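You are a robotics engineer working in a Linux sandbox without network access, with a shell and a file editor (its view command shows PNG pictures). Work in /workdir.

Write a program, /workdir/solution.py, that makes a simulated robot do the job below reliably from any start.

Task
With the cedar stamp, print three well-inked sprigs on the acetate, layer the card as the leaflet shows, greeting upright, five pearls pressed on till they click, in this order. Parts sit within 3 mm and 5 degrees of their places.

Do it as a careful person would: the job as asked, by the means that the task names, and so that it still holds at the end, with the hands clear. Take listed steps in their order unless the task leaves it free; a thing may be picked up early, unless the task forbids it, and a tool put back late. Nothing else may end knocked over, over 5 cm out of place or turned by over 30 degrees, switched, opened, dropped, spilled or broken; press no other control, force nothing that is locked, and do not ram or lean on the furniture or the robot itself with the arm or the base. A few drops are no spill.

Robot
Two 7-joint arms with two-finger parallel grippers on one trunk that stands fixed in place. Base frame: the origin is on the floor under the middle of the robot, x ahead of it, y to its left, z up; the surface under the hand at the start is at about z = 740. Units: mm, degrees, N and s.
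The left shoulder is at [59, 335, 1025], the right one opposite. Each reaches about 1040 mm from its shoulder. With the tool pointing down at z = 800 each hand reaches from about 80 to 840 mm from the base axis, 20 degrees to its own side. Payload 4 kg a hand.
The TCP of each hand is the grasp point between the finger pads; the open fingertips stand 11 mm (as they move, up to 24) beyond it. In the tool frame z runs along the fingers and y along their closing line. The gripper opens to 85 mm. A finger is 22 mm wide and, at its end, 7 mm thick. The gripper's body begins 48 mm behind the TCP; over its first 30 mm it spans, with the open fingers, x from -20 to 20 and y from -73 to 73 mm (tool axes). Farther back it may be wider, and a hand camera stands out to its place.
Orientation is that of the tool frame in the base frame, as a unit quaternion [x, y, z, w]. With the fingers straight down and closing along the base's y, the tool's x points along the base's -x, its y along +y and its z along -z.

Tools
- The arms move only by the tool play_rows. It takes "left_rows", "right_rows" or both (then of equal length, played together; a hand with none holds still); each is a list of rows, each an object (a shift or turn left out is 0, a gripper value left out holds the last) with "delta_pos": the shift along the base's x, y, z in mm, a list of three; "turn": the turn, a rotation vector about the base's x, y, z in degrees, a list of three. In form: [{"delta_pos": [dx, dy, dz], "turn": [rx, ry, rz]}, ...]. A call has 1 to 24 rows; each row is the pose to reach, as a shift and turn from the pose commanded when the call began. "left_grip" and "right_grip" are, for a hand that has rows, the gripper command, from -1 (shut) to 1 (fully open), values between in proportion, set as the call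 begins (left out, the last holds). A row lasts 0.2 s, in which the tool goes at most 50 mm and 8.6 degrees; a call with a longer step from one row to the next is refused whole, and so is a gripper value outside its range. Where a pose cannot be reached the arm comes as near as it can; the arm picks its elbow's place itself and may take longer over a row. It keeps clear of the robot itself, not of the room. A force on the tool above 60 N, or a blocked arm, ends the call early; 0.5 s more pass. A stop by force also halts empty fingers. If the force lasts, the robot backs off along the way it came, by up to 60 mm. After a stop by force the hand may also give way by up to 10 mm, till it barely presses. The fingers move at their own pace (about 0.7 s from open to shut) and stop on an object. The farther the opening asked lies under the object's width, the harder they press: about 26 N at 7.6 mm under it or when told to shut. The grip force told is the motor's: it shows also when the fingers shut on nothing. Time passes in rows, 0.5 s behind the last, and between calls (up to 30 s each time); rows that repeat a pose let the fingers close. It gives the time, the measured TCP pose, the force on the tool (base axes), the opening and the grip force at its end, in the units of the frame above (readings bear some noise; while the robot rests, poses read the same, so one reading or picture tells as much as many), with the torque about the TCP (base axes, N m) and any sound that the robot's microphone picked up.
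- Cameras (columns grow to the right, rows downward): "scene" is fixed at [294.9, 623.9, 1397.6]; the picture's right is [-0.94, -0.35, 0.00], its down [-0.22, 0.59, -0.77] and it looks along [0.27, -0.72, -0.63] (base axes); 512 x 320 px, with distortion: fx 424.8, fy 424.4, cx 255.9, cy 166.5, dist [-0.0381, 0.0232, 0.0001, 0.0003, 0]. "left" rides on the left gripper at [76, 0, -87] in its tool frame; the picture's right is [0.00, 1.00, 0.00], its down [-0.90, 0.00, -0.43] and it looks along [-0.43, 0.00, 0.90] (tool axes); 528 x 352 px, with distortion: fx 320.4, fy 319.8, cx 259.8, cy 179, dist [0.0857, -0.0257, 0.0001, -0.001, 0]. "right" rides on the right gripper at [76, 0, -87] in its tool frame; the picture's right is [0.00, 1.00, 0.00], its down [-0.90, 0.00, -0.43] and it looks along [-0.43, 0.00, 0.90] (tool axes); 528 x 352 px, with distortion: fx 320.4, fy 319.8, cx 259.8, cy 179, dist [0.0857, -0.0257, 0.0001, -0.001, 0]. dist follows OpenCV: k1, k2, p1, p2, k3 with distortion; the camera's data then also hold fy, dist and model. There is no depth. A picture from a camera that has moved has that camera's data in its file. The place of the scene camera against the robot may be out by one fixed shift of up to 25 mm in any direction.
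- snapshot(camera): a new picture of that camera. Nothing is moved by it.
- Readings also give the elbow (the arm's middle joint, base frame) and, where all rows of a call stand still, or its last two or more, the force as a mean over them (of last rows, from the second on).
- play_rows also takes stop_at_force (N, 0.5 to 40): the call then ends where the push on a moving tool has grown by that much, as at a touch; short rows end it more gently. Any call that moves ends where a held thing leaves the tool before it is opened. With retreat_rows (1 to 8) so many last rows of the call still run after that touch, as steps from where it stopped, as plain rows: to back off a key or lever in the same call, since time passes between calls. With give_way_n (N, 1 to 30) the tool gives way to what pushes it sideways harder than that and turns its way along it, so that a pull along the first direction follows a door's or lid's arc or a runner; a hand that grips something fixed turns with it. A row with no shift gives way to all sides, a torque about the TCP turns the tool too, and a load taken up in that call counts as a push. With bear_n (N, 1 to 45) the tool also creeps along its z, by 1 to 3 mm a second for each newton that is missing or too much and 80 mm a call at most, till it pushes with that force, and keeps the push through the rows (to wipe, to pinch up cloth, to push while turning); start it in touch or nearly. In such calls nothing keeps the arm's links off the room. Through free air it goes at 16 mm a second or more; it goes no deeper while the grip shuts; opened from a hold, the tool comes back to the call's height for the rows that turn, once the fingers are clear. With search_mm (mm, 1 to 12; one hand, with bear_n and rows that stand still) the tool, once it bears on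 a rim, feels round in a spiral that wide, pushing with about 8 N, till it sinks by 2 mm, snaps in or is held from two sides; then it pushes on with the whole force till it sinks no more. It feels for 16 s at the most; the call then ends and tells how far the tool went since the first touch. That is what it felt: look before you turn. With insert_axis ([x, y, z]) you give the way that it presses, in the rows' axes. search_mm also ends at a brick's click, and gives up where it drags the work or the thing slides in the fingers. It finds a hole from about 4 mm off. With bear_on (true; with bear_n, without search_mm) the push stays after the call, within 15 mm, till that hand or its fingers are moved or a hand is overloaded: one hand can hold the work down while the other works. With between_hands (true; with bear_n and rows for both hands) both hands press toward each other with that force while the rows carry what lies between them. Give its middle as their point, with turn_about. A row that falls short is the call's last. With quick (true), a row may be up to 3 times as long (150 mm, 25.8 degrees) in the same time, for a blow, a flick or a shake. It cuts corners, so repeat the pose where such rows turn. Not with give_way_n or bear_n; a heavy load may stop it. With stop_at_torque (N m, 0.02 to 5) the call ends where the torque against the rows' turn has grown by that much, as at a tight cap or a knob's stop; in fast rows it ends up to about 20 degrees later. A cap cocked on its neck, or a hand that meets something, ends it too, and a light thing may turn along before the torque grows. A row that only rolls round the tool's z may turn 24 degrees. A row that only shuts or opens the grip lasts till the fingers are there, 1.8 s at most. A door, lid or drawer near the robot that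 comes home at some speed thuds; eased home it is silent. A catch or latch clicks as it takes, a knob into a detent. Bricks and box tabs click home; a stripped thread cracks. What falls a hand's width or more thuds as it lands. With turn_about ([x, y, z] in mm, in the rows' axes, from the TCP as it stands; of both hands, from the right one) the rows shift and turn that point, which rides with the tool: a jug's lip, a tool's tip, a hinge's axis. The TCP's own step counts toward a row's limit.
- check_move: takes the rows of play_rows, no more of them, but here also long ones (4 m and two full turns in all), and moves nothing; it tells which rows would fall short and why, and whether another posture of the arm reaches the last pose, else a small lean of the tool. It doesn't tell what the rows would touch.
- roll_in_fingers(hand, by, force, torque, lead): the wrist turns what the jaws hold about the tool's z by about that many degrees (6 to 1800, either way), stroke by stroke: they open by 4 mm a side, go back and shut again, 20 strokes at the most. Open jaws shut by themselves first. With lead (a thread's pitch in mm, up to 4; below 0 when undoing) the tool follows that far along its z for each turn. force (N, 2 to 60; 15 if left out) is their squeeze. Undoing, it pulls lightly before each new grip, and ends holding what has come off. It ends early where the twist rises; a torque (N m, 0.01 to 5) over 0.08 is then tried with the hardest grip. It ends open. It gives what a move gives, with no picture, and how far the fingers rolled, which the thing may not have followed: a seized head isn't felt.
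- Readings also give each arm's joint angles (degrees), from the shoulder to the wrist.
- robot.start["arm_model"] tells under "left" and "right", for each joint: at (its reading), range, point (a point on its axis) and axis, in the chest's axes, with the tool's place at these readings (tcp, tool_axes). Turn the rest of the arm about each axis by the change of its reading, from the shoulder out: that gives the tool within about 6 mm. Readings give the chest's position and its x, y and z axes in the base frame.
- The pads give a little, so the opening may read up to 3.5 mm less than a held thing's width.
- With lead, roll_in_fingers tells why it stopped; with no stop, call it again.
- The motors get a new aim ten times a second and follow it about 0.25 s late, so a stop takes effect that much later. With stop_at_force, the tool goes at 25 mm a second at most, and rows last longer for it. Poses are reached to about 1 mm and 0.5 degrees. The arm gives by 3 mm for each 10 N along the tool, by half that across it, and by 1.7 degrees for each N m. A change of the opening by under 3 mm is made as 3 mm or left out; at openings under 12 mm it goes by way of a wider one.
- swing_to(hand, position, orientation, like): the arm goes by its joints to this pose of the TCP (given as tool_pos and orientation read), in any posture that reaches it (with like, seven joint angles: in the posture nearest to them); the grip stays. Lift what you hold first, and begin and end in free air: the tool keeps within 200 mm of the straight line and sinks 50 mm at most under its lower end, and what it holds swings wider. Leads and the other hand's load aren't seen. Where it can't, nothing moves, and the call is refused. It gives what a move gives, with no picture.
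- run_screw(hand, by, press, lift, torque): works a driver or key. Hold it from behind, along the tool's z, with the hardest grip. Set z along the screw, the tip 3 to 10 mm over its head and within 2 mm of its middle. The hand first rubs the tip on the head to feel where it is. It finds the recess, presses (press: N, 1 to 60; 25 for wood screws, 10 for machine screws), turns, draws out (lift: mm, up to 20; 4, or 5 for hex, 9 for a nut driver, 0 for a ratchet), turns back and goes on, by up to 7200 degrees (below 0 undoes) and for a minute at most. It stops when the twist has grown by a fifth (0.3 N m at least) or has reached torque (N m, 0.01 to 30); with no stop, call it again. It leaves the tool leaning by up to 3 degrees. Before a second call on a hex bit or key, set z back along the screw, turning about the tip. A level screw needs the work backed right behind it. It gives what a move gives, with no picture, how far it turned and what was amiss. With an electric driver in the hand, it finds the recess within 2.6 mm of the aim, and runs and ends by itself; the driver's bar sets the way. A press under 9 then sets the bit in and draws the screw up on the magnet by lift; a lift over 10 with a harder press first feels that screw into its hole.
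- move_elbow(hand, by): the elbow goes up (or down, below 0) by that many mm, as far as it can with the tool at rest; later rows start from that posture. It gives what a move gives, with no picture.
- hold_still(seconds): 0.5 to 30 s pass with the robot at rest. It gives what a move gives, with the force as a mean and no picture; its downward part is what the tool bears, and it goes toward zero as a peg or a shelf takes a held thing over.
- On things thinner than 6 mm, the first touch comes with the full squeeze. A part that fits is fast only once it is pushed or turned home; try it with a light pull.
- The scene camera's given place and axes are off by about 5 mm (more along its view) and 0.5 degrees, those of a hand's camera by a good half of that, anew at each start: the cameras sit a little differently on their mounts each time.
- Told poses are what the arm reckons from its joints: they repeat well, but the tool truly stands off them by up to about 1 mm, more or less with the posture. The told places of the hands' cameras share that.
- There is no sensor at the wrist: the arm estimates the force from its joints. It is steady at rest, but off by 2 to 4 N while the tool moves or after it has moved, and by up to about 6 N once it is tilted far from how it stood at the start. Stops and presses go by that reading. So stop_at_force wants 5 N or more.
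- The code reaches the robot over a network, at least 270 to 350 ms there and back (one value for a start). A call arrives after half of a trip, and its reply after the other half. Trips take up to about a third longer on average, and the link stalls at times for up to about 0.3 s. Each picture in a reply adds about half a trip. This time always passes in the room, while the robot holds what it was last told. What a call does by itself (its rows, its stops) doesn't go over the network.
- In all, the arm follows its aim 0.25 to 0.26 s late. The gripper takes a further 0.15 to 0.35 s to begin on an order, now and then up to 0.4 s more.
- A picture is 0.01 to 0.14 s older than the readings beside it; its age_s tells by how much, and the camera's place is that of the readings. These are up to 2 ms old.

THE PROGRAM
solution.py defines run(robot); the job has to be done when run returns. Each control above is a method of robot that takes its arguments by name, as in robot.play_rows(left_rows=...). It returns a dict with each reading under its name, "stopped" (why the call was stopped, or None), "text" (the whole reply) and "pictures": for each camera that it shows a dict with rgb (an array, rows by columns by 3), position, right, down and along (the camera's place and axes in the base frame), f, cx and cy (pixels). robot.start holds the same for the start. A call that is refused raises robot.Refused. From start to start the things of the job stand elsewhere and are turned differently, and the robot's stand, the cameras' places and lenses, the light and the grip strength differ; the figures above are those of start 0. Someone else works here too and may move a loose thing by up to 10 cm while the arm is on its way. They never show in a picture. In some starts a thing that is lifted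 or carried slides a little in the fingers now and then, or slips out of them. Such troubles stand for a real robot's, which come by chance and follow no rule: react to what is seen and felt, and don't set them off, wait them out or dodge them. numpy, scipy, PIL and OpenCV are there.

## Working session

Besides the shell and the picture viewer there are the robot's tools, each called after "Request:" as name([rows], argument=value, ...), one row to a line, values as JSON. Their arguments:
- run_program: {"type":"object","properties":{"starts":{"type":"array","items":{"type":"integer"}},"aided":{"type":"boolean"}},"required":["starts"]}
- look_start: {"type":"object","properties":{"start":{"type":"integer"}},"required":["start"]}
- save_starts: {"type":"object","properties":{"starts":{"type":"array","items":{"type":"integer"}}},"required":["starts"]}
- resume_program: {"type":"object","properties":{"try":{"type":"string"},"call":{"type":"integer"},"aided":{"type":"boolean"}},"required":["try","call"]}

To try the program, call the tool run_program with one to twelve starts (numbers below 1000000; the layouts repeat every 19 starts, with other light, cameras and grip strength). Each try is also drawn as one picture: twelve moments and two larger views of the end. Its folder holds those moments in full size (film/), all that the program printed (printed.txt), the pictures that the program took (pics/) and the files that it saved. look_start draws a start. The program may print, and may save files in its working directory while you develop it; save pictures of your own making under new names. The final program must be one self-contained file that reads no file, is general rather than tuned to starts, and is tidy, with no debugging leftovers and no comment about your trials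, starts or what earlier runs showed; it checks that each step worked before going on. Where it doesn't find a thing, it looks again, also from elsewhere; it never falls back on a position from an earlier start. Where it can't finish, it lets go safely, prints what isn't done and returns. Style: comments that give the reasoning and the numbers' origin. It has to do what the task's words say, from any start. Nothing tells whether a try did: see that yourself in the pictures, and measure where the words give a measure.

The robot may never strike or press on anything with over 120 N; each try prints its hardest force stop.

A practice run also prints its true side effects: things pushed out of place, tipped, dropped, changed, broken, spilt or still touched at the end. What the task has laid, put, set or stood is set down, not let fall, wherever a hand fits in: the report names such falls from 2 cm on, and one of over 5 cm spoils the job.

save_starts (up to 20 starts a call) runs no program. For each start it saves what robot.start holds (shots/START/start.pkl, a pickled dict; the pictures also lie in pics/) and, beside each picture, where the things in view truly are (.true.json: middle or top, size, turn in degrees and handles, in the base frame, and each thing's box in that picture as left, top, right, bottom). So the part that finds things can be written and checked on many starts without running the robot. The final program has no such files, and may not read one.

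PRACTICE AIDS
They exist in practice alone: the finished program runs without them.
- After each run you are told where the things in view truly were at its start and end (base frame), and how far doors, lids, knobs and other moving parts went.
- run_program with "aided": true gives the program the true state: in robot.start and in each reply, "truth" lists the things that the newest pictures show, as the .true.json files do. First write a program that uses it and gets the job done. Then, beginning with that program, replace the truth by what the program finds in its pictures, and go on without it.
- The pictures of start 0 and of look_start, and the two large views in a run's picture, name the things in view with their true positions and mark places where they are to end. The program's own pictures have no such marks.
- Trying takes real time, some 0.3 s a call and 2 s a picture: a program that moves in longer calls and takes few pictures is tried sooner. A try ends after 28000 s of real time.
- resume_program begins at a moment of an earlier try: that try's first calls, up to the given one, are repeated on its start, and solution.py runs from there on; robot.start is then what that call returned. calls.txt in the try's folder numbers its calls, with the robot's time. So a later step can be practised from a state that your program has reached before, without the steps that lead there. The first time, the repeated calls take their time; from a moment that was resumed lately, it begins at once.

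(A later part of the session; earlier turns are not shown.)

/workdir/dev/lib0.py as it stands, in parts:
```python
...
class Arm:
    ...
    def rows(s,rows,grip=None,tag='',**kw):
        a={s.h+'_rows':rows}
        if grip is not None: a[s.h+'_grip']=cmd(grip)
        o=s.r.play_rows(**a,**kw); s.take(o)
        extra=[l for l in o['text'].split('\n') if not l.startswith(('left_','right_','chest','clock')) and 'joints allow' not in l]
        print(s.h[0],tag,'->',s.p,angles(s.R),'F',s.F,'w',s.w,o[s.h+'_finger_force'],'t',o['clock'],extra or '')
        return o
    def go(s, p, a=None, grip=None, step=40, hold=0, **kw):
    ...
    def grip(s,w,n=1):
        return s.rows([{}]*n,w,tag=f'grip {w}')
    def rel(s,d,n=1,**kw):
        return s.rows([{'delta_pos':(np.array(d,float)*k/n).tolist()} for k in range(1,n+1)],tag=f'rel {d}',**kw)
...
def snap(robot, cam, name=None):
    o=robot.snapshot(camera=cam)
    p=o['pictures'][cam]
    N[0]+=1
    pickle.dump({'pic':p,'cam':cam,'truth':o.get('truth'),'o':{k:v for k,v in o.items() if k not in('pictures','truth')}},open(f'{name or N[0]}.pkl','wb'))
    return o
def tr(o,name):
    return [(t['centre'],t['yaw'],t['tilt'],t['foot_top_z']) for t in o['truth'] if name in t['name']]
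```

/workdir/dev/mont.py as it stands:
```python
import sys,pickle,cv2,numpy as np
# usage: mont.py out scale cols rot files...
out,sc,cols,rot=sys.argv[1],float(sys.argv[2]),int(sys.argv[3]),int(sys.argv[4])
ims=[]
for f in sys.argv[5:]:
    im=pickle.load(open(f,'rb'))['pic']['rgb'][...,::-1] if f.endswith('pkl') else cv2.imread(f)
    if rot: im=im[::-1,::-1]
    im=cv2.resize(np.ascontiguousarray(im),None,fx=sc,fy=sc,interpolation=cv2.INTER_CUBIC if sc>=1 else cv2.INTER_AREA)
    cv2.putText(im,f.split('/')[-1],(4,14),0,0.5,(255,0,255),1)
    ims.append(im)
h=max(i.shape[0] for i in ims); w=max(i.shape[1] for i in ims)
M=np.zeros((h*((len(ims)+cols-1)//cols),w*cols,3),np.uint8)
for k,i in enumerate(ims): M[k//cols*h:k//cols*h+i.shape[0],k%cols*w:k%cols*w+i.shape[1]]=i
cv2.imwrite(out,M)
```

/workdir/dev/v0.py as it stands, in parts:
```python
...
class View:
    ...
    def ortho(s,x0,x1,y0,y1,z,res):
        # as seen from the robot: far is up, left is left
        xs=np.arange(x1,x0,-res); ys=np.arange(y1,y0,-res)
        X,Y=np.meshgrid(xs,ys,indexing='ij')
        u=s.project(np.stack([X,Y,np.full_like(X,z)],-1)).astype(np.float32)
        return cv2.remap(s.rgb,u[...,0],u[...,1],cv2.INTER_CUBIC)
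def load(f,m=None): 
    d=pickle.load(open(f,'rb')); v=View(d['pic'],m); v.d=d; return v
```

```bash
cd /workdir; sed -i "s/extra=\[l for l/extra=[l[:60] for l/" dev/lib0.py; head -42 runs/004_start0/printed.txt | cut -c1-150; python3 dev/mont.py pics/a.png 1.5 2 1 runs/004_start0/{held,p0,end,endr}.pkl
```

```text
r go [ 450. -420. 1000.] [-20.   0.   0.] -> [ 449.5 -420.   999.7] [-19.81  -0.13   0.09] F [-0.8  1.9 -0.1] w 85.3 0.0 t 1.9 
l go [670. 165. 830.] [90.  0.  0.] -> [670.2 164.4 829.4] [90.    0.08  0.08] F [ 1.3 -0.8 -0.3] w 60.5 0.1 t 5.3 
l go [670. 165. 780.] [90.  0.  0.] -> [669.2 165.4 780.1] [89.84  0.08  0.08] F [ 1.1 -1.1 -0.8] w 60.5 0.0 t 6.8 
l grip 0 -> [669.7 165.6 780.9] [89.84 -0.08 -0.08] F [ 1.2 -1.  -0.3] w 36.0 25.5 t 8.9 
l go [670. 165. 815.] [90.  0.  0.] -> [669.9 165.1 814. ] [90.32  0.16 -0.  ] F [ 0.2  1.  -1.1] w 36.0 25.8 t 9.9 
[([669.0, 164.0, 792.0], -90.0, 0, [780.0, 805.0])]
l go [565. 290. 815.] [90.  0.  0.] -> [564.6 290.  815.5] [90.16 -0.08  0.08] F [ 1.4 -0.3 -0.5] w 36.0 25.8 t 12.4 
l go [565. 290. 793.] [90.  0.  0.] -> [565.4 289.9 792.6] [89.68 -0.24  0.08] F [ 0.8  0.8 -1.8] w 36.0 25.4 t 13.7 
l rel [0, 0, -12] -> [565.9 289.8 790.4] [89.68 -0.08  0.08] F [-0.3  0.7 -0.6] w 36.0 26.1 t 15.9 ["stopped in row 7 (left hand): the force on the to
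l bear 5 -> [566.3 289.7 790.2] [89.68  0.08 -0.08] F [-0.5  1.3  4.6] w 36.0 25.8 t 17.8 
l rel [0, 0, 35] -> [565.4 289.5 822.5] [89.68 -0.24  0.08] F [ 0.8 -0.5 -1.4] w 36.0 26.0 t 19.2 
l go [563. 133. 815.] [90.  0.  0.] -> [562.8 133.3 813.8] [89.84  0.16 -0.32] F [0.6 0.6 0.2] w 36.0 26.2 t 20.8 
l go [563. 133. 786.] [90.  0.  0.] -> [562.6 133.2 786.6] [90.32 -0.08  0.08] F [1.  0.2 0.2] w 36.0 25.3 t 22.1 
l rel [0, 0, -12] -> [563.5 133.  781.7] [90.32 -0.   -0.16] F [ 0.8 -0.9  1.4] w 36.0 26.3 t 24.8 ["stopped in row 9 (left hand): the force on the to
l bear 5 -> [563.8 132.8 781.7] [90.32 -0.   -0.16] F [-0.2 -0.6  4.9] w 36.0 26.4 t 26.6 
l rel [0, 0, 35] -> [563.3 133.5 814.3] [90.32 -0.16  0.32] F [0.3 0.1 0. ] w 36.0 25.5 t 28.0 
l go [540. 180. 830.] [90.  0.  0.] -> [539.4 179.2 830.1] [90.08 -0.   -0.16] F [ 1.3 -0.2  0.5] w 36.0 26.3 t 29.2 
[([539.0, 179.0, 808.0], -90.0, 0, [795.0, 820.0])] [([540.0, 110.0, 750.0], -90.0, 0, [746.0, 755.0])] [([565.0, 290.0, 748.0], -90.0, 0, [740.0, 755
l go [565. 290. 815.] [90.  0.  0.] -> [565.2 289.6 814.3] [89.6 -0.   0. ] F [ 1.  -0.1 -0.1] w 36.0 25.8 t 31.2 
l go [565. 290. 793.] [90.  0.  0.] -> [565.2 290.5 793.6] [90.16  0.24 -0.08] F [ 1.  -1.4  0.4] w 36.0 25.6 t 32.4 
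l rel [0, 0, -12] -> [565.3 290.6 790.2] [90.16  0.08 -0.08] F [2.2 0.4 0.7] w 36.0 25.6 t 34.8 ["stopped in row 8 (left hand): the force on the tool 
l bear 12 -> [566.3 290.4 789.9] [90.16  0.16 -0.32] F [ 0.3  0.4 12.4] w 36.0 25.7 t 37.2 
l rel [0, 0, 35] -> [565.6 291.  818.6] [90.16  0.08 -0.08] F [ 1.7 -0.9 -1.2] w 36.0 26.0 t 38.7 
l go [563.  87. 815.] [90.  0.  0.] -> [563.4  87.5 814.6] [90.16  0.32 -0.16] F [0.3 0.9 0.3] w 36.0 25.7 t 40.7 
l go [563.  87. 786.] [90.  0.  0.] -> [562.6  86.  785.6] [89.6  -0.16  0.32] F [ 0.2  0.6 -0.2] w 36.0 25.5 t 41.9 
l rel [0, 0, -12] -> [562.4  86.1 781.6] [89.68 -0.16  0.32] F [ 1.6 -0.8  0.2] w 36.0 25.7 t 44.5 ["stopped in row 9 (left hand): the force on the to
l bear 12 -> [562.4  86.  781.5] [89.68 -0.08  0.08] F [-1.6  1.  10.6] w 36.0 26.0 t 46.9 
l rel [0, 0, 35] -> [562.6  86.7 809.2] [89.68 -0.08  0.24] F [-0.5  1.1 -1.4] w 36.0 25.7 t 48.3 
l go [540. 180. 830.] [90.  0.  0.] -> [539.3 179.3 830.8] [90.   -0.41  0.08] F [-0.3  0.2  0.5] w 36.0 25.8 t 49.7 
[([538.0, 179.0, 808.0], -90.0, 0, [796.0, 820.0])] [([540.0, 110.0, 750.0], -90.0, 0, [746.0, 755.0])] [([565.0, 290.0, 748.0], -90.0, 0, [740.0, 755
l go [565. 290. 815.] [90.  0.  0.] -> [565.2 290.2 813.5] [90.   -0.08  0.08] F [ 1.5 -0.4 -2. ] w 36.0 25.5 t 51.7 
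l go [565. 290. 793.] [90.  0.  0.] -> [565.1 289.9 793.5] [90.    0.32 -0.16] F [ 1.3 -0.3 -0.6] w 36.0 25.3 t 52.9 
l rel [0, 0, -12] -> [565.4 289.8 790.2] [90.    0.24 -0.08] F [1.7 0.1 0.1] w 36.0 25.5 t 55.5 ["stopped in row 8 (left hand): the force on the tool 
l bear 25 -> [567.4 289.5 786.2] [90.    0.16 -0.49] F [-4.9 -0.1 23. ] w 36.0 25.3 t 58.3 
l rel [0, 0, 35] -> [565.5 290.1 809. ] [90.    0.16 -0.16] F [ 0.8  0.2 -0.4] w 36.0 25.9 t 59.7 
l go [517. 133. 815.] [90.  0.  0.] -> [516.5 132.4 814.4] [90.    0.32 -0.16] F [ 0.8  0.5 -1.8] w 36.0 26.0 t 61.6 
l go [517. 133. 786.] [90.  0.  0.] -> [516.9 133.3 786.5] [90.   -0.    0.32] F [ 1.3  0.5 -0.8] w 36.0 25.9 t 62.8 
l rel [0, 0, -12] -> [517.2 133.7 778.2] [90.   -0.    0.32] F [ 1.2 -0.5  1.2] w 36.0 25.3 t 66.0 ["stopped in row 12 (left hand): the force on the t
l bear 25 -> [517.5 133.4 777.8] [90.    0.08  0.41] F [-5.8  2.9 24.7] w 36.0 25.5 t 68.8 
l rel [0, 0, 35] -> [516.9 133.4 799.3] [90.   -0.    0.32] F [ 0.2  0.6 -0.8] w 36.0 26.0 t 70.3 
l go [540. 180. 830.] [90.  0.  0.] -> [540.  180.1 830. ] [90.   -0.41 -0.08] F [-0.3 -0.3  0.5] w 36.0 25.3 t 71.6 
[([539.0, 180.0, 811.0], -90.0, 1, [799.0, 824.0])] [([540.0, 110.0, 750.0], -90.0, 0, [746.0, 755.0])] [([566.0, 290.0, 748.0], -90.0, 0, [740.0, 755
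```

View /workdir/pics/a.png

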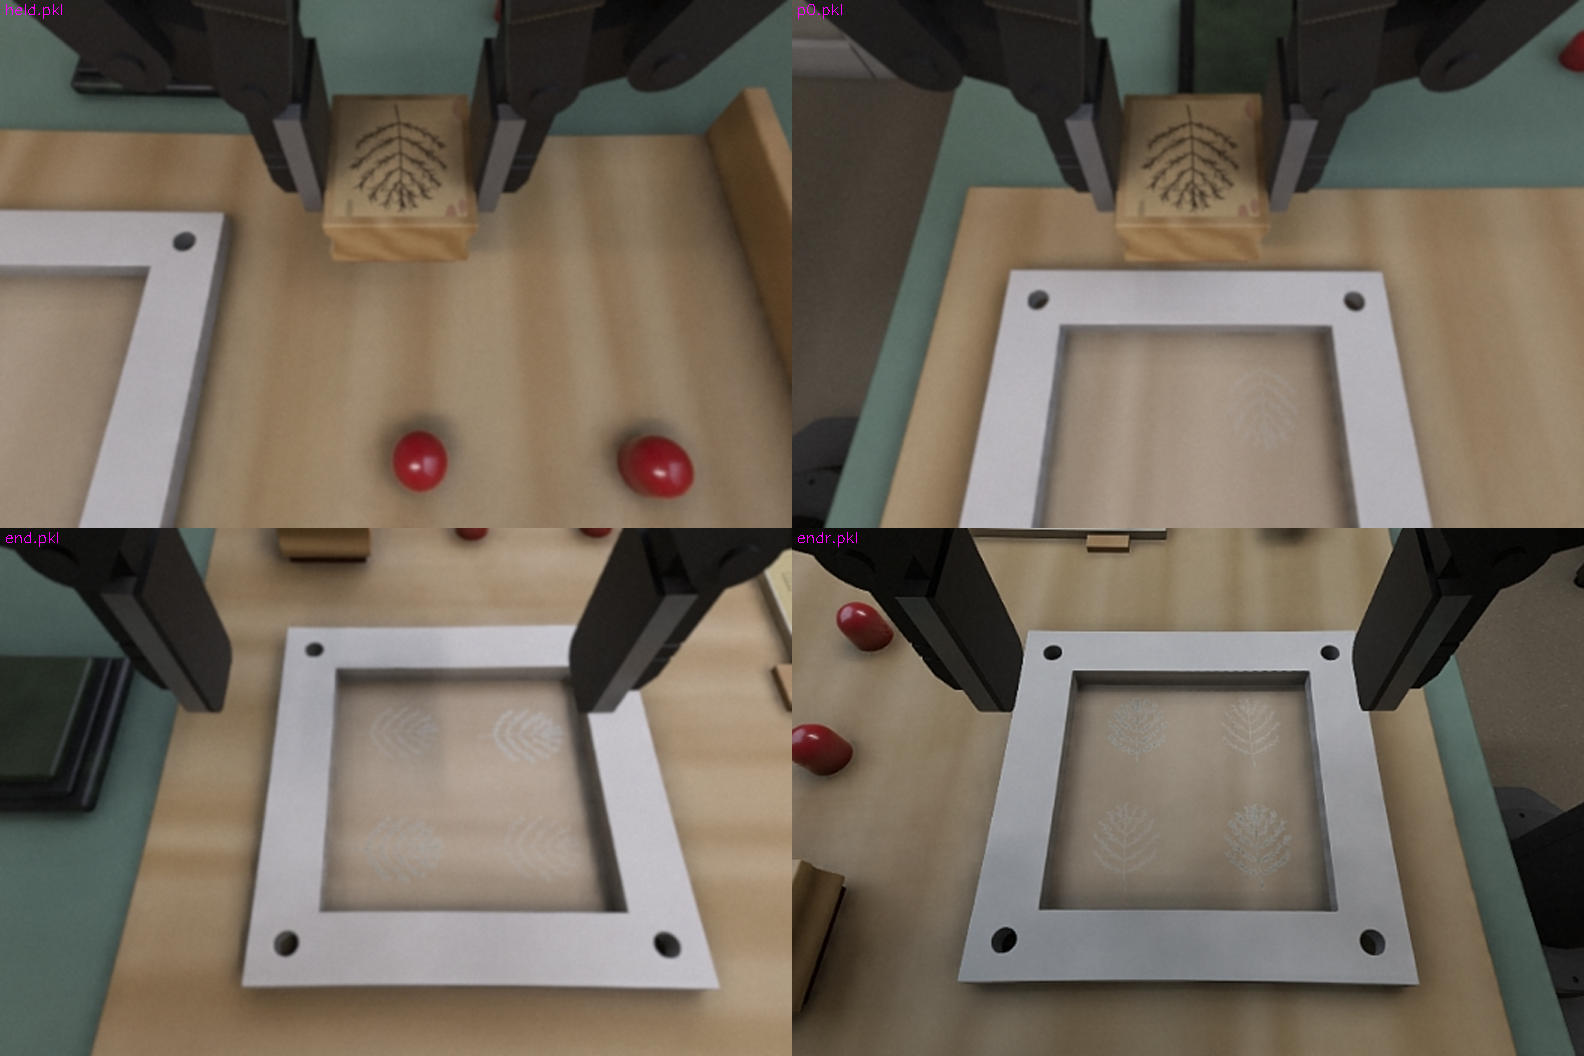

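```bash
cd /workdir; cat > dev/m3.py <<'E'
import sys; sys.path.insert(0,'dev')
from v0 import *
out=[]
for f in sys.argv[3:]:
    x,y=float(sys.argv[1]),float(sys.argv[2])
    a=load(f).ortho(x-48,x+48,y-48,y+48,747,0.125).astype('f4')
    bg=cv2.medianBlur(a.astype('u1'),101).astype('f4')
    out.append(np.clip(128+(a/bg-1)*500,0,255).astype('u1'))
cv2.imwrite('pics/a.png',np.hstack(out)[...,::-1])
E
python3 dev/m3.py 540 110 runs/004_start0/end.pkl runs/004_start0/endr.pkl
```

```text
(no output)
```

View /workdir/pics/a.png

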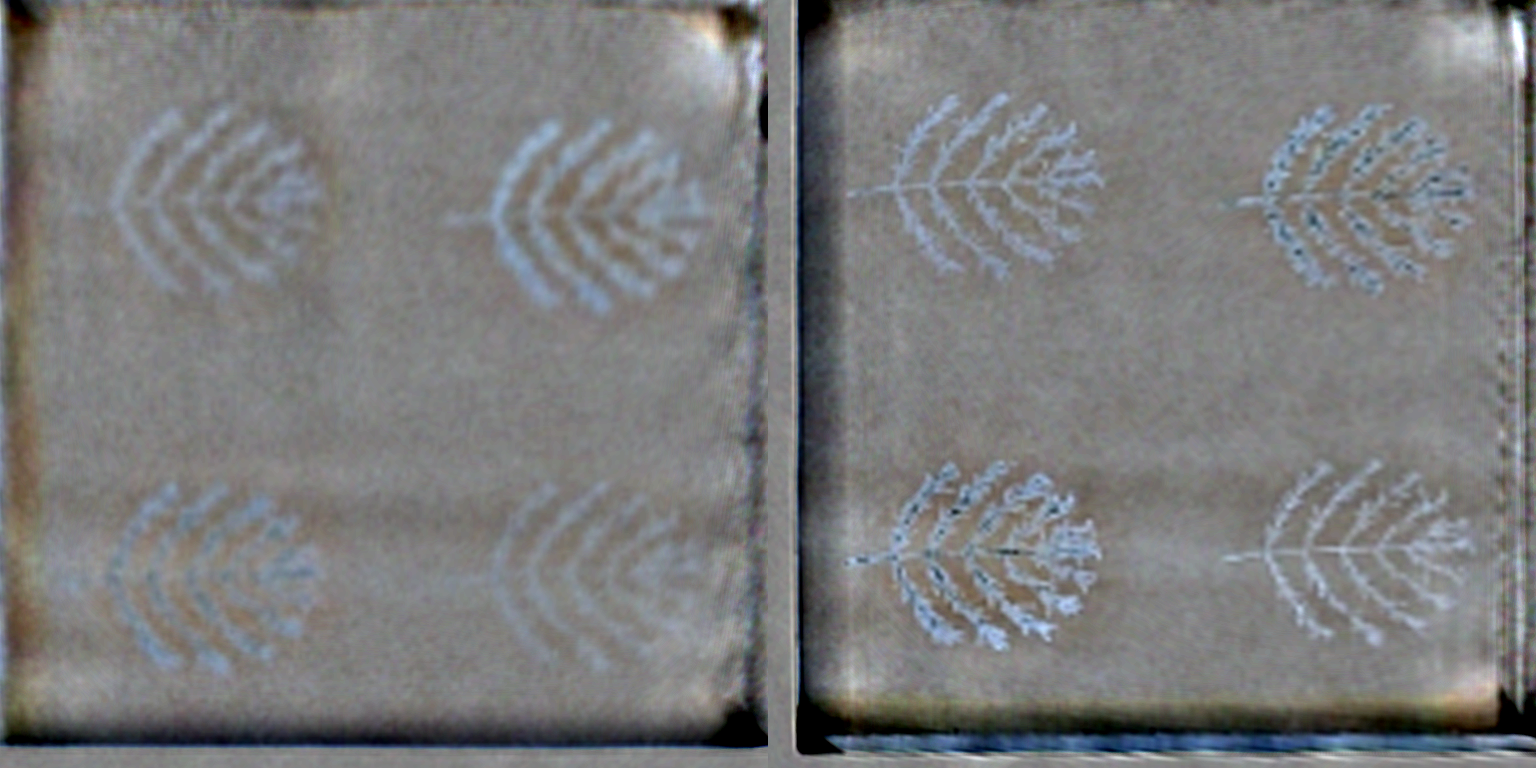

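```bash
cd /workdir; cat dev/lib0.py > solution.py; cat >> solution.py <<'E'
def press(A,x,y,z,f,n,yaw=None):
    A.go([x,y,805],None if yaw is None else [yaw]); A.go([x,y,z+4],hold=1)
    A.rel([0,0,-12],12,stop_at_force=5)
    A.rows([{}]*n,tag=f'bear {f}',bear_n=f)
    A.rel([0,0,35],3)
def run(robot):
    L=Arm(robot,'left'); R=Arm(robot,'right')
    R.go([450,-420,1000],[-20])
    L.go([670,165,830],[90],grip=60)
    L.go([670,165,779],hold=1); L.grip(0); L.go([670,165,815]); o=snap(robot,'left','held'); print(tr(o,'stamp'))
    P=[(27,23),(27,-23),(0,23),(0,-23),(-27,23),(-27,-23)]
    for k,(ink,fp,n) in enumerate([([(8,8)],15,8),([(15,8)],15,8),([(15,24)],15,8),([(15,8)]*3,15,8),([(15,8)],15,24),([(15,8)],8,8)]):
        dx,dy=P[k]
        for j,(fi,ni) in enumerate(ink): press(L,565+[0,5,-5][j],290+[0,15,-15][j],789,fi,ni)
        press(L,540+dx,110+dy,781,fp,n)
    L.go([670,165,815]); L.go([670,165,784]); L.rel([0,0,-10],10,stop_at_force=5); L.grip(60); L.rel([0,0,40],2)
    L.go([450,420,1000],[20])
    R.go([540,0,900],[-90]);R.go([540,110,820],[-90]); snap(robot,'right','endr')
    R.go([540,65,780],[-90,-8]); snap(robot,'right','endc')
    R.go([540,85,780],[-90,-8]); snap(robot,'right','endd')
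E
```

```text
(no output)
```

Request:
run_program(starts=[0])

```text
start 0: the program crashed; ended at 12 s after 6 calls; force stops 0; side effects: none; picture: runs/005_start0/film.png
truly, at the start (base frame, mm): cedar stamp middle [670.0, 165.0, 758.0], turned -90.0 degrees; framed acetate window middle [540.0, 110.0, 750.0], turned -90.0 degrees; red ribbon band middle [660.0, -290.0, 757.0], turned -90.0 degrees; green spacer band middle [738.0, -290.0, 757.0], turned -90.0 degrees; gold card frame middle [540.0, -290.0, 757.0], turned -90.0 degrees; cream greeting band middle [495.0, -90.0, 757.0], turned -90.0 degrees; white holly band middle [742.0, -90.0, 761.0], turned -90.0 degrees; large red pearl middle [740.0, 40.0, 754.0], turned -90.0 degrees; large red pearl middle [675.0, 40.0, 754.0], turned -90.0 degrees; large red pearl middle [740.0, 98.0, 754.0], turned -90.0 degrees; large red pearl middle [675.0, 98.0, 754.0], turned -90.0 degrees; large red pearl middle [720.0, 294.0, 748.0], turned 62.0 degrees; music paper card back middle [620.0, -90.0, 764.0], turned -90.0 degrees; card project board middle [620.0, -90.0, 755.0], turned -90.0 degrees; green ink pad middle [565.0, 290.0, 748.0], turned -90.0 degrees
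truly, at the end (base frame, mm): cedar stamp middle [669.0, 163.0, 793.0], turned -89.0 degrees; framed acetate window middle [540.0, 110.0, 750.0], turned -90.0 degrees; red ribbon band middle [660.0, -290.0, 757.0], turned -90.0 degrees; green spacer band middle [738.0, -290.0, 757.0], turned -90.0 degrees; gold card frame middle [540.0, -290.0, 757.0], turned -90.0 degrees; cream greeting band middle [495.0, -90.0, 757.0], turned -90.0 degrees; white holly band middle [742.0, -90.0, 761.0], turned -90.0 degrees; large red pearl middle [675.0, 40.0, 754.0], turned -90.0 degrees; large red pearl middle [740.0, 98.0, 754.0], turned -90.0 degrees; large red pearl middle [675.0, 98.0, 754.0], turned -90.0 degrees; large red pearl middle [720.0, 294.0, 748.0], turned 62.0 degrees; green ink pad middle [565.0, 290.0, 748.0], turned -90.0 degrees; music paper card back middle [620.0, -90.0, 764.0], turned -90.0 degrees; card project board middle [620.0, -90.0, 755.0], turned -90.0 degrees; red napkin middle [564.0, -545.0, 757.0], its own corners [[629.0, -448.0, 745.0], [587.0, -514.0, 740.0], [487.0, -640.0, 741.0], [609.0, -533.0, 778.0]], 28% lying open; card leaflet middle [931.0, -132.0, 873.0], turned -90.0 degrees
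r go [ 450. -420. 1000.] [-20.   0.   0.] -> [ 450.4 -419.4 1000.1] [-20.04  -0.23  -0.04] F [-0.7  1.3 -0.2] w 85.3 0.0 t 2.6 
l go [670. 165. 830.] [90.  0.  0.] -> [670.2 164.3 829.6] [89.84  0.08  0.24] F [2.4 1.4 0.2] w 60.5 0.1 t 6.1 
l go [670. 165. 779.] [90.  0.  0.] -> [669.4 166.1 779. ] [90.16 -0.08 -0.24] F [ 0.3 -0.8  0.5] w 60.5 0.0 t 7.5 
l grip 0 -> [669.4 166.  779.5] [90.16 -0.24 -0.4 ] F [ 1.5 -0.5  0.4] w 36.0 25.6 t 9.4 
l go [670. 165. 815.] [90.  0.  0.] -> [670.1 164.6 813.7] [90.16  0.16  0.32] F [ 0.8  0.8 -0.2] w 36.0 25.2 t 11.2 
Traceback (most recent call last):
  File "solution.py", line 60, in run
    L.go([670,165,779],hold=1); L.grip(0); L.go([670,165,815]); o=snap(robot,'left','held'); print(tr(o,'stamp'))
                                                                                                   ~~^^^^^^^^^^^
  File "solution.py", line 50, in tr
    return [(t['centre'],t['yaw'],t['tilt'],t['foot_top_z']) for t in o['truth'] if name in t['name']]
                                                                      ~^^^^^^^^^
KeyError: 'truth'
```

Request:
run_program(starts=[0], aided=true)

```text
start 0: the program ran to its end; ended at 172 s after 89 calls; force stops 0; side effects: none; picture: runs/006_start0/film.png
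truly, at the start (base frame, mm): cedar stamp middle [670.0, 165.0, 758.0], turned -90.0 degrees; framed acetate window middle [540.0, 110.0, 750.0], turned -90.0 degrees; red ribbon band middle [660.0, -290.0, 757.0], turned -90.0 degrees; green spacer band middle [738.0, -290.0, 757.0], turned -90.0 degrees; gold card frame middle [540.0, -290.0, 757.0], turned -90.0 degrees; cream greeting band middle [495.0, -90.0, 757.0], turned -90.0 degrees; white holly band middle [742.0, -90.0, 761.0], turned -90.0 degrees; large red pearl middle [740.0, 40.0, 754.0], turned -90.0 degrees; large red pearl middle [675.0, 40.0, 754.0], turned -90.0 degrees; large red pearl middle [740.0, 98.0, 754.0], turned -90.0 degrees; large red pearl middle [675.0, 98.0, 754.0], turned -90.0 degrees; large red pearl middle [720.0, 294.0, 748.0], turned 62.0 degrees; music paper card back middle [620.0, -90.0, 764.0], turned -90.0 degrees; card project board middle [620.0, -90.0, 755.0], turned -90.0 degrees; green ink pad middle [565.0, 290.0, 748.0], turned -90.0 degrees
truly, at the end (base frame, mm): cedar stamp middle [670.0, 164.0, 758.0], turned -90.0 degrees; framed acetate window middle [540.0, 110.0, 750.0], turned -90.0 degrees; red ribbon band middle [660.0, -290.0, 757.0], turned -90.0 degrees; green spacer band middle [738.0, -290.0, 757.0], turned -90.0 degrees; gold card frame middle [540.0, -290.0, 757.0], turned -90.0 degrees; cream greeting band middle [495.0, -90.0, 757.0], turned -90.0 degrees; white holly band middle [742.0, -90.0, 761.0], turned -90.0 degrees; large red pearl middle [740.0, 98.0, 754.0], turned -90.0 degrees; large red pearl middle [675.0, 98.0, 754.0], turned -90.0 degrees; large red pearl middle [720.0, 294.0, 748.0], turned 62.0 degrees; music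 paper card back middle [620.0, -90.0, 764.0], turned -90.0 degrees; card project board middle [620.0, -90.0, 755.0], turned -90.0 degrees; green ink pad middle [569.0, 289.0, 748.0], turned -90.0 degrees; card leaflet middle [931.0, -132.0, 873.0], turned -90.0 degrees
 t 130.1 
l rel [0, 0, 35] -> [512.3 132.8 806.4] [90.16 -0.08  0.08] F [0.5 0.1 0.4] w 36.0 25.7 t 131.6 
l go [565. 290. 805.] [90.  0.  0.] -> [565.2 289.3 804.9] [90.16 -0.16  0.  ] F [ 0.6 -1.1 -0.4] w 36.0 25.8 t 133.4 
l go [565. 290. 793.] [90.  0.  0.] -> [565.1 290.8 792.3] [89.68  0.   -0.16] F [1.  0.4 0.9] w 36.0 26.0 t 134.6 
l rel [0, 0, -12] -> [565.2 290.9 788. ] [89.68  0.   -0.16] F [1.4 0.  0.6] w 36.0 25.8 t 137.3 ['stopped in row 9 (left hand): the force on the tool changed ']
l bear 15 -> [566.5 290.6 787.7] [89.51  0.   -0.32] F [-1.5 -0.1 15.5] w 36.0 25.1 t 139.8 
l rel [0, 0, 35] -> [565.1 290.6 814.2] [89.68  0.   -0.16] F [ 0.9 -0.5  0.2] w 36.0 26.0 t 141.2 
l go [513.  87. 805.] [90.  0.  0.] -> [513.   87.2 805.3] [89.84  0.16 -0.16] F [ 0.8 -0.5 -0.8] w 36.0 25.4 t 143.3 
l go [513.  87. 785.] [90.  0.  0.] -> [513.   86.9 784.9] [90.32  0.16  0.16] F [-0.3  0.9  0.1] w 36.0 25.1 t 144.6 
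l rel [0, 0, -12] -> [513.   86.9 779.5] [90.32  0.16  0.16] F [1.  1.1 1.2] w 36.0 25.4 t 147.1 ['stopped in row 9 (left hand): the force on the tool changed ']
l bear 8 -> [513.   86.8 779.3] [90.32 -0.    0.  ] F [-0.2  2.   6.7] w 36.0 25.8 t 149.5 
l rel [0, 0, 35] -> [512.8  86.7 810.7] [90.32  0.16  0.16] F [ 0.8  0.6 -0.7] w 36.0 25.7 t 150.9 
l go [670. 165. 815.] [90.  0.  0.] -> [670.1 165.6 814.7] [89.84  0.08  0.24] F [0.1 0.9 0.4] w 36.0 25.7 t 153.0 
l go [670. 165. 784.] [90.  0.  0.] -> [670.4 165.  783.9] [89.84 -0.24 -0.41] F [ 1.4 -0.4  0. ] w 36.0 25.6 t 154.2 
l rel [0, 0, -10] -> [670.5 165.1 778.8] [89.84 -0.24 -0.41] F [ 0.3 -0.5  1.8] w 36.0 25.9 t 157.0 ['stopped in row 10 (left hand): the force on the tool changed']
l grip 60 -> [670.5 165.1 778.7] [89.76 -0.16 -0.32] F [ 0.  -0.4  1. ] w 59.8 0.0 t 158.4 
l rel [0, 0, 40] -> [670.3 164.3 818.5] [89.76 -0.32 -0.32] F [-0.1  0.7 -1.2] w 59.8 0.1 t 159.7 
l go [ 450.  420. 1000.] [20.  0.  0.] -> [ 449.5  420.7 1000. ] [20.28  0.23 -0.04] F [ 0.9 -0.5  0.4] w 59.8 0.0 t 162.7 
r go [540.   0. 900.] [-90.   0.   0.] -> [540.2   0.3 900.2] [-89.92   0.16  -0.  ] F [-0.9 -0.3  0.6] w 85.3 0.1 t 166.4 
r go [540. 110. 820.] [-90.   0.   0.] -> [540.9 109.8 820. ] [-90.     0.41  -0.08] F [-1.  -0.5  0.6] w 85.3 0.0 t 168.1 
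r go [540.  65. 780.] [-90.  -8.   0.] -> [539.4  64.8 780.2] [-90.16  -8.44  -0.01] F [-1.2  1.8  0.7] w 85.3 0.0 t 170.1 
r go [540.  85. 780.] [-90.  -8.   0.] -> [539.6  85.5 778.9] [-90.08  -7.87   0.08] F [-1.3 -0.2  0.5] w 85.3 0.0 t 171.6
```

```bash
cd /workdir; grep -A0 -B1 bear runs/006_start0/printed.txt | grep -v '^--' | cut -c1-90 | head -30;  python3 dev/m3.py 540 110 runs/006_start0/endr.pkl runs/006_start0/endd.pkl; python3 dev/mont.py pics/b.png 2.5 1 1 runs/006_start0/endd.pkl
```

```text
l rel [0, 0, -12] -> [565.6 289.  789.1] [89.68 -0.16 -0.  ] F [ 0.1 -0.9 -1. ] w 36.0 26.
l bear 8 -> [566.4 289.  788.9] [89.68 -0.08 -0.24] F [-0.4 -0.6  7.5] w 36.0 25.9 t 18.7 
l rel [0, 0, -12] -> [566.4 131.9 780.5] [90.32  0.32  0.16] F [ 0.4  0.3 -0.3] w 36.0 25.
l bear 15 -> [566.7 131.9 780.3] [90.16  0.08 -0.08] F [-3.8  2.5 12.5] w 36.0 26.3 t 29.6
l rel [0, 0, -12] -> [564.9 289.5 788.8] [90.32  0.24 -0.08] F [0.8 0.4 0.3] w 36.0 25.9 t
l bear 15 -> [565.9 289.2 788.6] [90.32  0.16 -0.16] F [-1.5  1.1 14. ] w 36.0 25.8 t 38.7
l rel [0, 0, -12] -> [566.4  87.3 780.3] [89.84 -0.    0.  ] F [0.3 0.3 1.2] w 36.0 25.2 t
l bear 15 -> [566.5  87.1 780.1] [89.68  0.   -0.16] F [-3.6  1.8 15.3] w 36.0 26.1 t 48.5
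l rel [0, 0, -12] -> [565.1 290.6 788.8] [90.16 -0.16  0.  ] F [ 0.7 -1.1  0. ] w 36.0 25.
l bear 15 -> [567.3 290.1 788.7] [90.16 -0.08 -0.24] F [-0.9 -0.8 14.7] w 36.0 25.7 t 61.5
l rel [0, 0, -12] -> [539.7 132.6 780.2] [89.92  0.16 -0.16] F [ 1.7 -0.5 -0.1] w 36.0 25.
l bear 15 -> [540.  132.5 780. ] [89.84  0.08 -0.24] F [-2.1  2.1 13. ] w 36.0 25.6 t 70.9
l rel [0, 0, -12] -> [565.3 290.7 788.7] [89.84 -0.    0.  ] F [ 1.7 -0.6  0.5] w 36.0 25.
l bear 15 -> [566.5 290.4 788.2] [89.84  0.08 -0.24] F [-0.8 -0.3 14.5] w 36.0 25.6 t 80.4
l rel [0, 0, -12] -> [569.8 305.2 788.5] [89.84  0.   -0.16] F [0.3 0.4 0.3] w 36.0 25.5 t
l bear 15 -> [571.  304.9 788.3] [89.84  0.   -0.32] F [-2.   0.2 15.1] w 36.0 25.9 t 89.2
l rel [0, 0, -12] -> [560.4 274.5 788.7] [90.    0.24  0.08] F [1.7 0.5 0.2] w 36.0 25.4 t
l bear 15 -> [561.8 274.2 788.4] [90.    0.08 -0.24] F [-0.9 -0.1 13.5] w 36.0 25.6 t 98.0
l rel [0, 0, -12] -> [540.   87.2 780. ] [90.08 -0.08 -0.08] F [ 1.3  0.8 -0.2] w 36.0 25.
l bear 15 -> [540.1  87.  779.8] [90.16 -0.   -0.16] F [-2.7  3.1 13.4] w 36.0 25.6 t 107.
l rel [0, 0, -12] -> [565.8 290.  788.4] [89.68  0.08  0.08] F [ 0.5 -0.2  0.4] w 36.0 25.
l bear 15 -> [566.8 289.6 788.2] [89.6   0.   -0.16] F [-1.3 -0.6 13.8] w 36.0 25.3 t 117.
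l rel [0, 0, -12] -> [512.9 132.9 779.8] [90.16 -0.16  0.  ] F [2.2 0.7 0. ] w 36.0 25.7 t
l bear 15 -> [513.1 132.7 779.5] [90.16 -0.   -0.16] F [-2.   2.9 15.3] w 36.0 25.3 t 130.
l rel [0, 0, -12] -> [565.2 290.9 788. ] [89.68  0.   -0.16] F [1.4 0.  0.6] w 36.0 25.8 t
l bear 15 -> [566.5 290.6 787.7] [89.51  0.   -0.32] F [-1.5 -0.1 15.5] w 36.0 25.1 t 139.
l rel [0, 0, -12] -> [513.   86.9 779.5] [90.32  0.16  0.16] F [1.  1.1 1.2] w 36.0 25.4 t
l bear 8 -> [513.   86.8 779.3] [90.32 -0.    0.  ] F [-0.2  2.   6.7] w 36.0 25.8 t 149.5
```

View /workdir/pics/a.png

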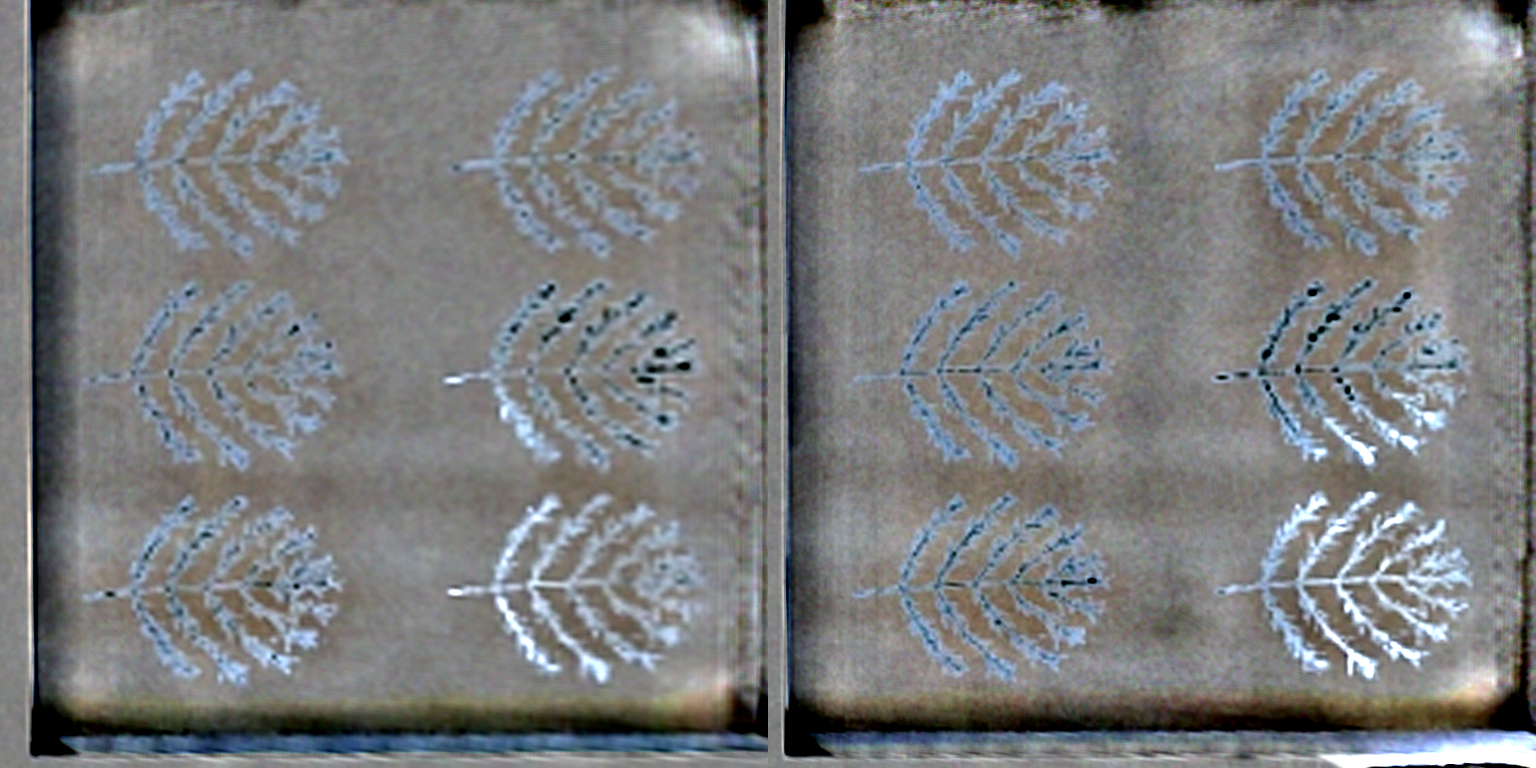

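View /workdir/pics/b.png

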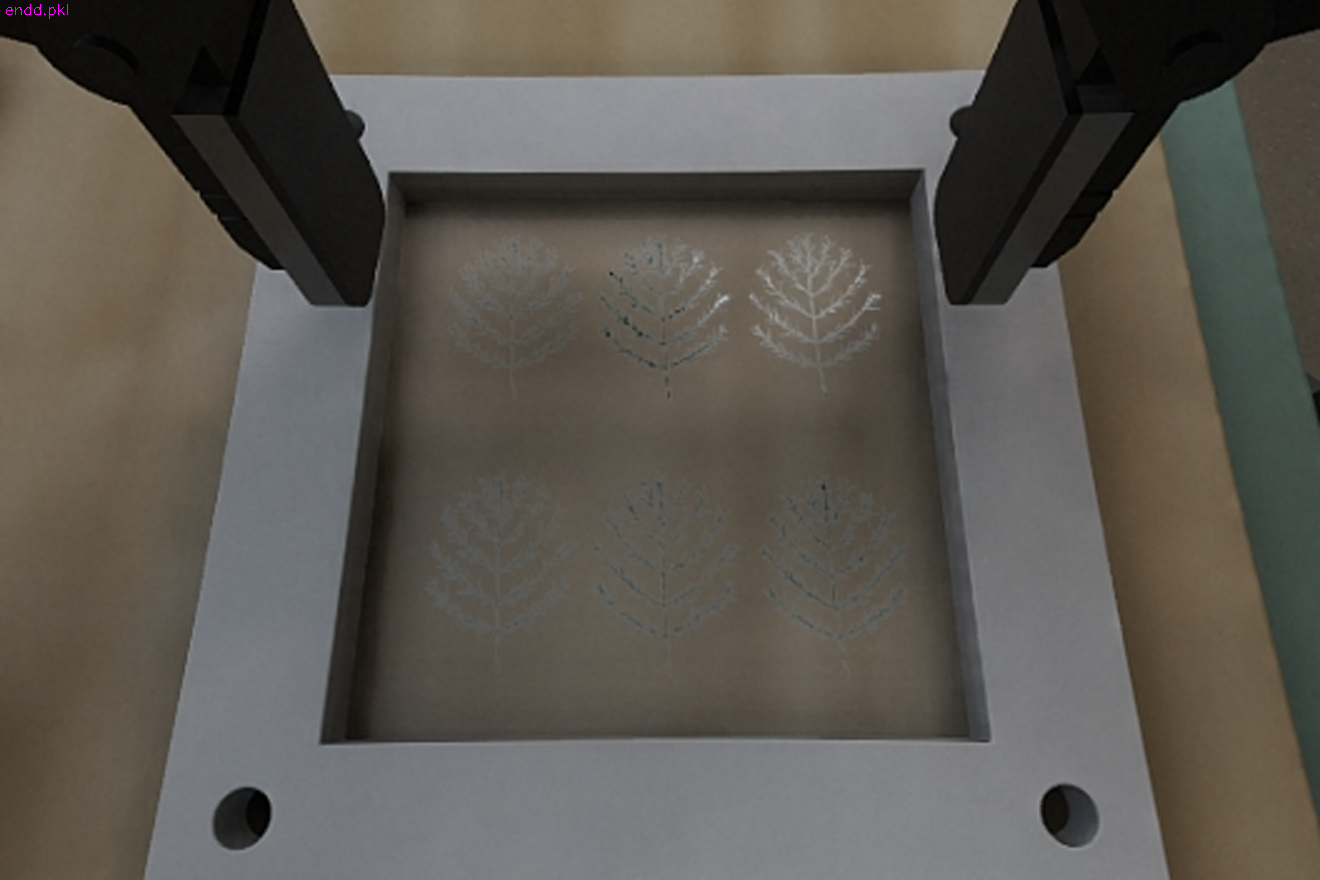

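```bash
cd /workdir; cat dev/lib0.py > solution.py; cat >> solution.py <<'E'
def press(A,x,y,z,f,n,up=805):
    A.go([x,y,up]); A.go([x,y,z+3],hold=1)
    A.rel([0,0,-12],12,stop_at_force=5)
    A.rows([{}]*n,tag=f'bear {f}',bear_n=f)
    A.rel([0,0,25],2)
def run(robot):
    L=Arm(robot,'left'); R=Arm(robot,'right')
    R.go([450,-420,1000],[-20])
    L.go([670,165,830],[90],grip=60)
    L.go([670,165,779],hold=1); L.grip(0); L.go([670,165,815])
    P=[(27,23),(27,-23),(0,23),(0,-23),(-27,23),(-27,-23)]
    for k,(ink,fp,n) in enumerate([([(15,8)]*3,17,24),([(15,8)]*6,17,24),([(15,24)]*6,17,24),([],17,24),([(15,8)]*3,10,24),([(8,8)]*3,17,24)]):
        dx,dy=P[k]
        for j,(fi,ni) in enumerate(ink): press(L,567+[0,5,-5][j%3],290+[0,15,-15][j%3],789,fi,ni)
        press(L,540+dx,110+dy,781,fp,n)
    L.go([670,165,815]); L.go([670,165,784]); L.rel([0,0,-12],12,stop_at_force=5); L.grip(60); L.rel([0,0,40],2)
    L.go([450,420,1000],[20])
    R.go([540,0,900],[-90]);R.go([540,110,820],[-90]); snap(robot,'right','endr')
    R.go([540,85,780],[-90,-8]); snap(robot,'right','endd')
    R.go([520,110,800],[-10]); snap(robot,'right','ende')
    R.go([540,110,810],[-180]); snap(robot,'right','endf')
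E
```

```text
(no output)
```

Request:
run_program(starts=[0], aided=true)

```text
start 0: the program ran to its end; ended at 316 s after 155 calls; force stops 0; side effects: none; picture: runs/007_start0/film.png
truly, at the start (base frame, mm): cedar stamp middle [670.0, 165.0, 758.0], turned -90.0 degrees; framed acetate window middle [540.0, 110.0, 750.0], turned -90.0 degrees; red ribbon band middle [660.0, -290.0, 757.0], turned -90.0 degrees; green spacer band middle [738.0, -290.0, 757.0], turned -90.0 degrees; gold card frame middle [540.0, -290.0, 757.0], turned -90.0 degrees; cream greeting band middle [495.0, -90.0, 757.0], turned -90.0 degrees; white holly band middle [742.0, -90.0, 761.0], turned -90.0 degrees; large red pearl middle [740.0, 40.0, 754.0], turned -90.0 degrees; large red pearl middle [675.0, 40.0, 754.0], turned -90.0 degrees; large red pearl middle [740.0, 98.0, 754.0], turned -90.0 degrees; large red pearl middle [675.0, 98.0, 754.0], turned -90.0 degrees; large red pearl middle [720.0, 294.0, 748.0], turned 62.0 degrees; music paper card back middle [620.0, -90.0, 764.0], turned -90.0 degrees; card project board middle [620.0, -90.0, 755.0], turned -90.0 degrees; green ink pad middle [565.0, 290.0, 748.0], turned -90.0 degrees
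truly, at the end (base frame, mm): cedar stamp middle [669.0, 165.0, 758.0], turned -90.0 degrees; framed acetate window middle [539.0, 110.0, 750.0], turned -90.0 degrees; red ribbon band middle [660.0, -291.0, 757.0], turned -90.0 degrees; gold card frame middle [540.0, -290.0, 757.0], turned -90.0 degrees; cream greeting band middle [495.0, -90.0, 757.0], turned -90.0 degrees; white holly band middle [742.0, -91.0, 761.0], turned -90.0 degrees; large red pearl middle [676.0, 39.0, 754.0], turned -90.0 degrees; large red pearl middle [741.0, 97.0, 754.0], turned -90.0 degrees; large red pearl middle [676.0, 97.0, 754.0], turned -90.0 degrees; large red pearl middle [720.0, 294.0, 748.0], turned 62.0 degrees; green ink pad middle [567.0, 291.0, 748.0], turned -91.0 degrees; music paper card back middle [620.0, -90.0, 764.0], turned -90.0 degrees; card project board middle [620.0, -90.0, 755.0], turned -90.0 degrees
] [90.  0.  0.] -> [561.1 274.6 804.7] [89.92 -0.    0.  ] F [ 1.7  0.4 -1.3] w 36.0 25.9 t 265.9 
l go [562. 275. 792.] [90.  0.  0.] -> [561.8 274.4 791.6] [89.92  0.4   0.24] F [ 0.4 -0.2 -1.5] w 36.0 25.6 t 267.2 
l rel [0, 0, -12] -> [563.  274.3 787.1] [89.92  0.4   0.08] F [1.9 0.1 0.9] w 36.0 25.2 t 269.3 ['stopped in row 6 (left hand): the force on the tool changed ']
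l bear 8 -> [563.5 274.6 786.8] [89.92  0.16  0.  ] F [ 0.7 -0.5  7.4] w 36.0 25.6 t 271.7 
l rel [0, 0, 25] -> [562.1 275.3 806.9] [90.    0.41  0.08] F [ 0.6  0.  -0.3] w 36.0 25.5 t 272.9 
l go [513.  87. 805.] [90.  0.  0.] -> [513.4  86.9 805. ] [90.16 -0.24  0.08] F [ 1.4  0.1 -1.2] w 36.0 25.7 t 274.7 
l go [513.  87. 784.] [90.  0.  0.] -> [512.6  87.1 784.3] [89.84  0.16  0.  ] F [ 1.4 -0.9 -0.2] w 36.0 26.0 t 275.9 
l rel [0, 0, -12] -> [512.7  87.1 778.3] [89.84  0.16  0.  ] F [0.5 1.1 0.2] w 36.0 25.8 t 278.8 ['stopped in row 10 (left hand): the force on the tool changed']
l bear 17 -> [513.   87.  778.1] [89.84  0.16  0.  ] F [-4.1  4.  17.3] w 36.0 25.7 t 284.6 
l rel [0, 0, 25] -> [513.1  86.6 793.6] [89.84  0.24 -0.08] F [ 1.6 -0.8 -2.6] w 36.0 25.5 t 285.8 
l go [670. 165. 815.] [90.  0.  0.] -> [669.8 165.7 815.3] [89.84 -0.32 -0.16] F [ 1.  -1.1  1.2] w 36.0 25.6 t 287.8 
l go [670. 165. 784.] [90.  0.  0.] -> [669.7 164.7 783.6] [90.32  0.08  0.08] F [ 1.2  0.8 -0.4] w 36.0 25.6 t 289.0 
l rel [0, 0, -12] -> [670.  164.7 777.5] [90.32  0.08  0.08] F [0.1 1.2 1.1] w 36.0 25.7 t 292.1 ['stopped in row 11 (left hand): the force on the tool changed']
l grip 60 -> [670.  164.7 777.5] [90.32  0.08  0.08] F [0.4 1.2 0.6] w 59.8 0.0 t 293.5 
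l rel [0, 0, 40] -> [670.  164.5 817.5] [90.32  0.08  0.08] F [ 0.9 -0.2  0.6] w 59.8 0.1 t 294.7 
l go [ 450.  420. 1000.] [20.  0.  0.] -> [450.8 420.6 999.1] [20.04 -0.09  0.13] F [ 0.9 -0.3  0.7] w 59.8 0.1 t 298.3 
r go [540.   0. 900.] [-90.   0.   0.] -> [540.6  -1.5 900.9] [-89.84  -0.16   0.  ] F [-0.2  0.5  0.9] w 85.3 0.1 t 302.3 
r go [540. 110. 820.] [-90.   0.   0.] -> [538.8 110.8 819.2] [-89.84  -0.    -0.16] F [-0.6 -0.5  1.1] w 85.3 0.1 t 304.1 
r go [540.  85. 780.] [-90.  -8.   0.] -> [540.7  85.4 780.5] [-90.08  -7.54   0.08] F [-1.3  0.9  0.9] w 85.3 0.2 t 305.8 
r go [520. 110. 800.] [-10.   0.   0.] -> [519.4 109.1 799. ] [-10.33  -0.33  -0.15] F [ 0.  -0.4 -0.5] w 85.3 0.0 t 309.4 
r go [540. 110. 810.] [-180.    0.    0.] -> [540.6 110.6 811.4] [-179.77    0.12    0.23] F [-0.9  0.5  1.6] w 85.3 0.0 t 315.3
```

```bash
cd /workdir; cat > dev/m3.py <<'E'
import sys; sys.path.insert(0,'dev')
from v0 import *
out=[]
for f in sys.argv[3:]:
    x,y=float(sys.argv[1]),float(sys.argv[2])
    a=load(f).ortho(x-48,x+48,y-48,y+48,747,0.18).astype('f4')
    bg=cv2.medianBlur(a.astype('u1'),101).astype('f4')
    out.append(np.clip(128+(a/bg-1)*300,0,255).astype('u1'))
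cv2.imwrite('pics/a.png',np.hstack(out)[...,::-1])
E
python3 dev/m3.py 540 110 runs/007_start0/end{d,e,f}.pkl
```

```text
(no output)
```

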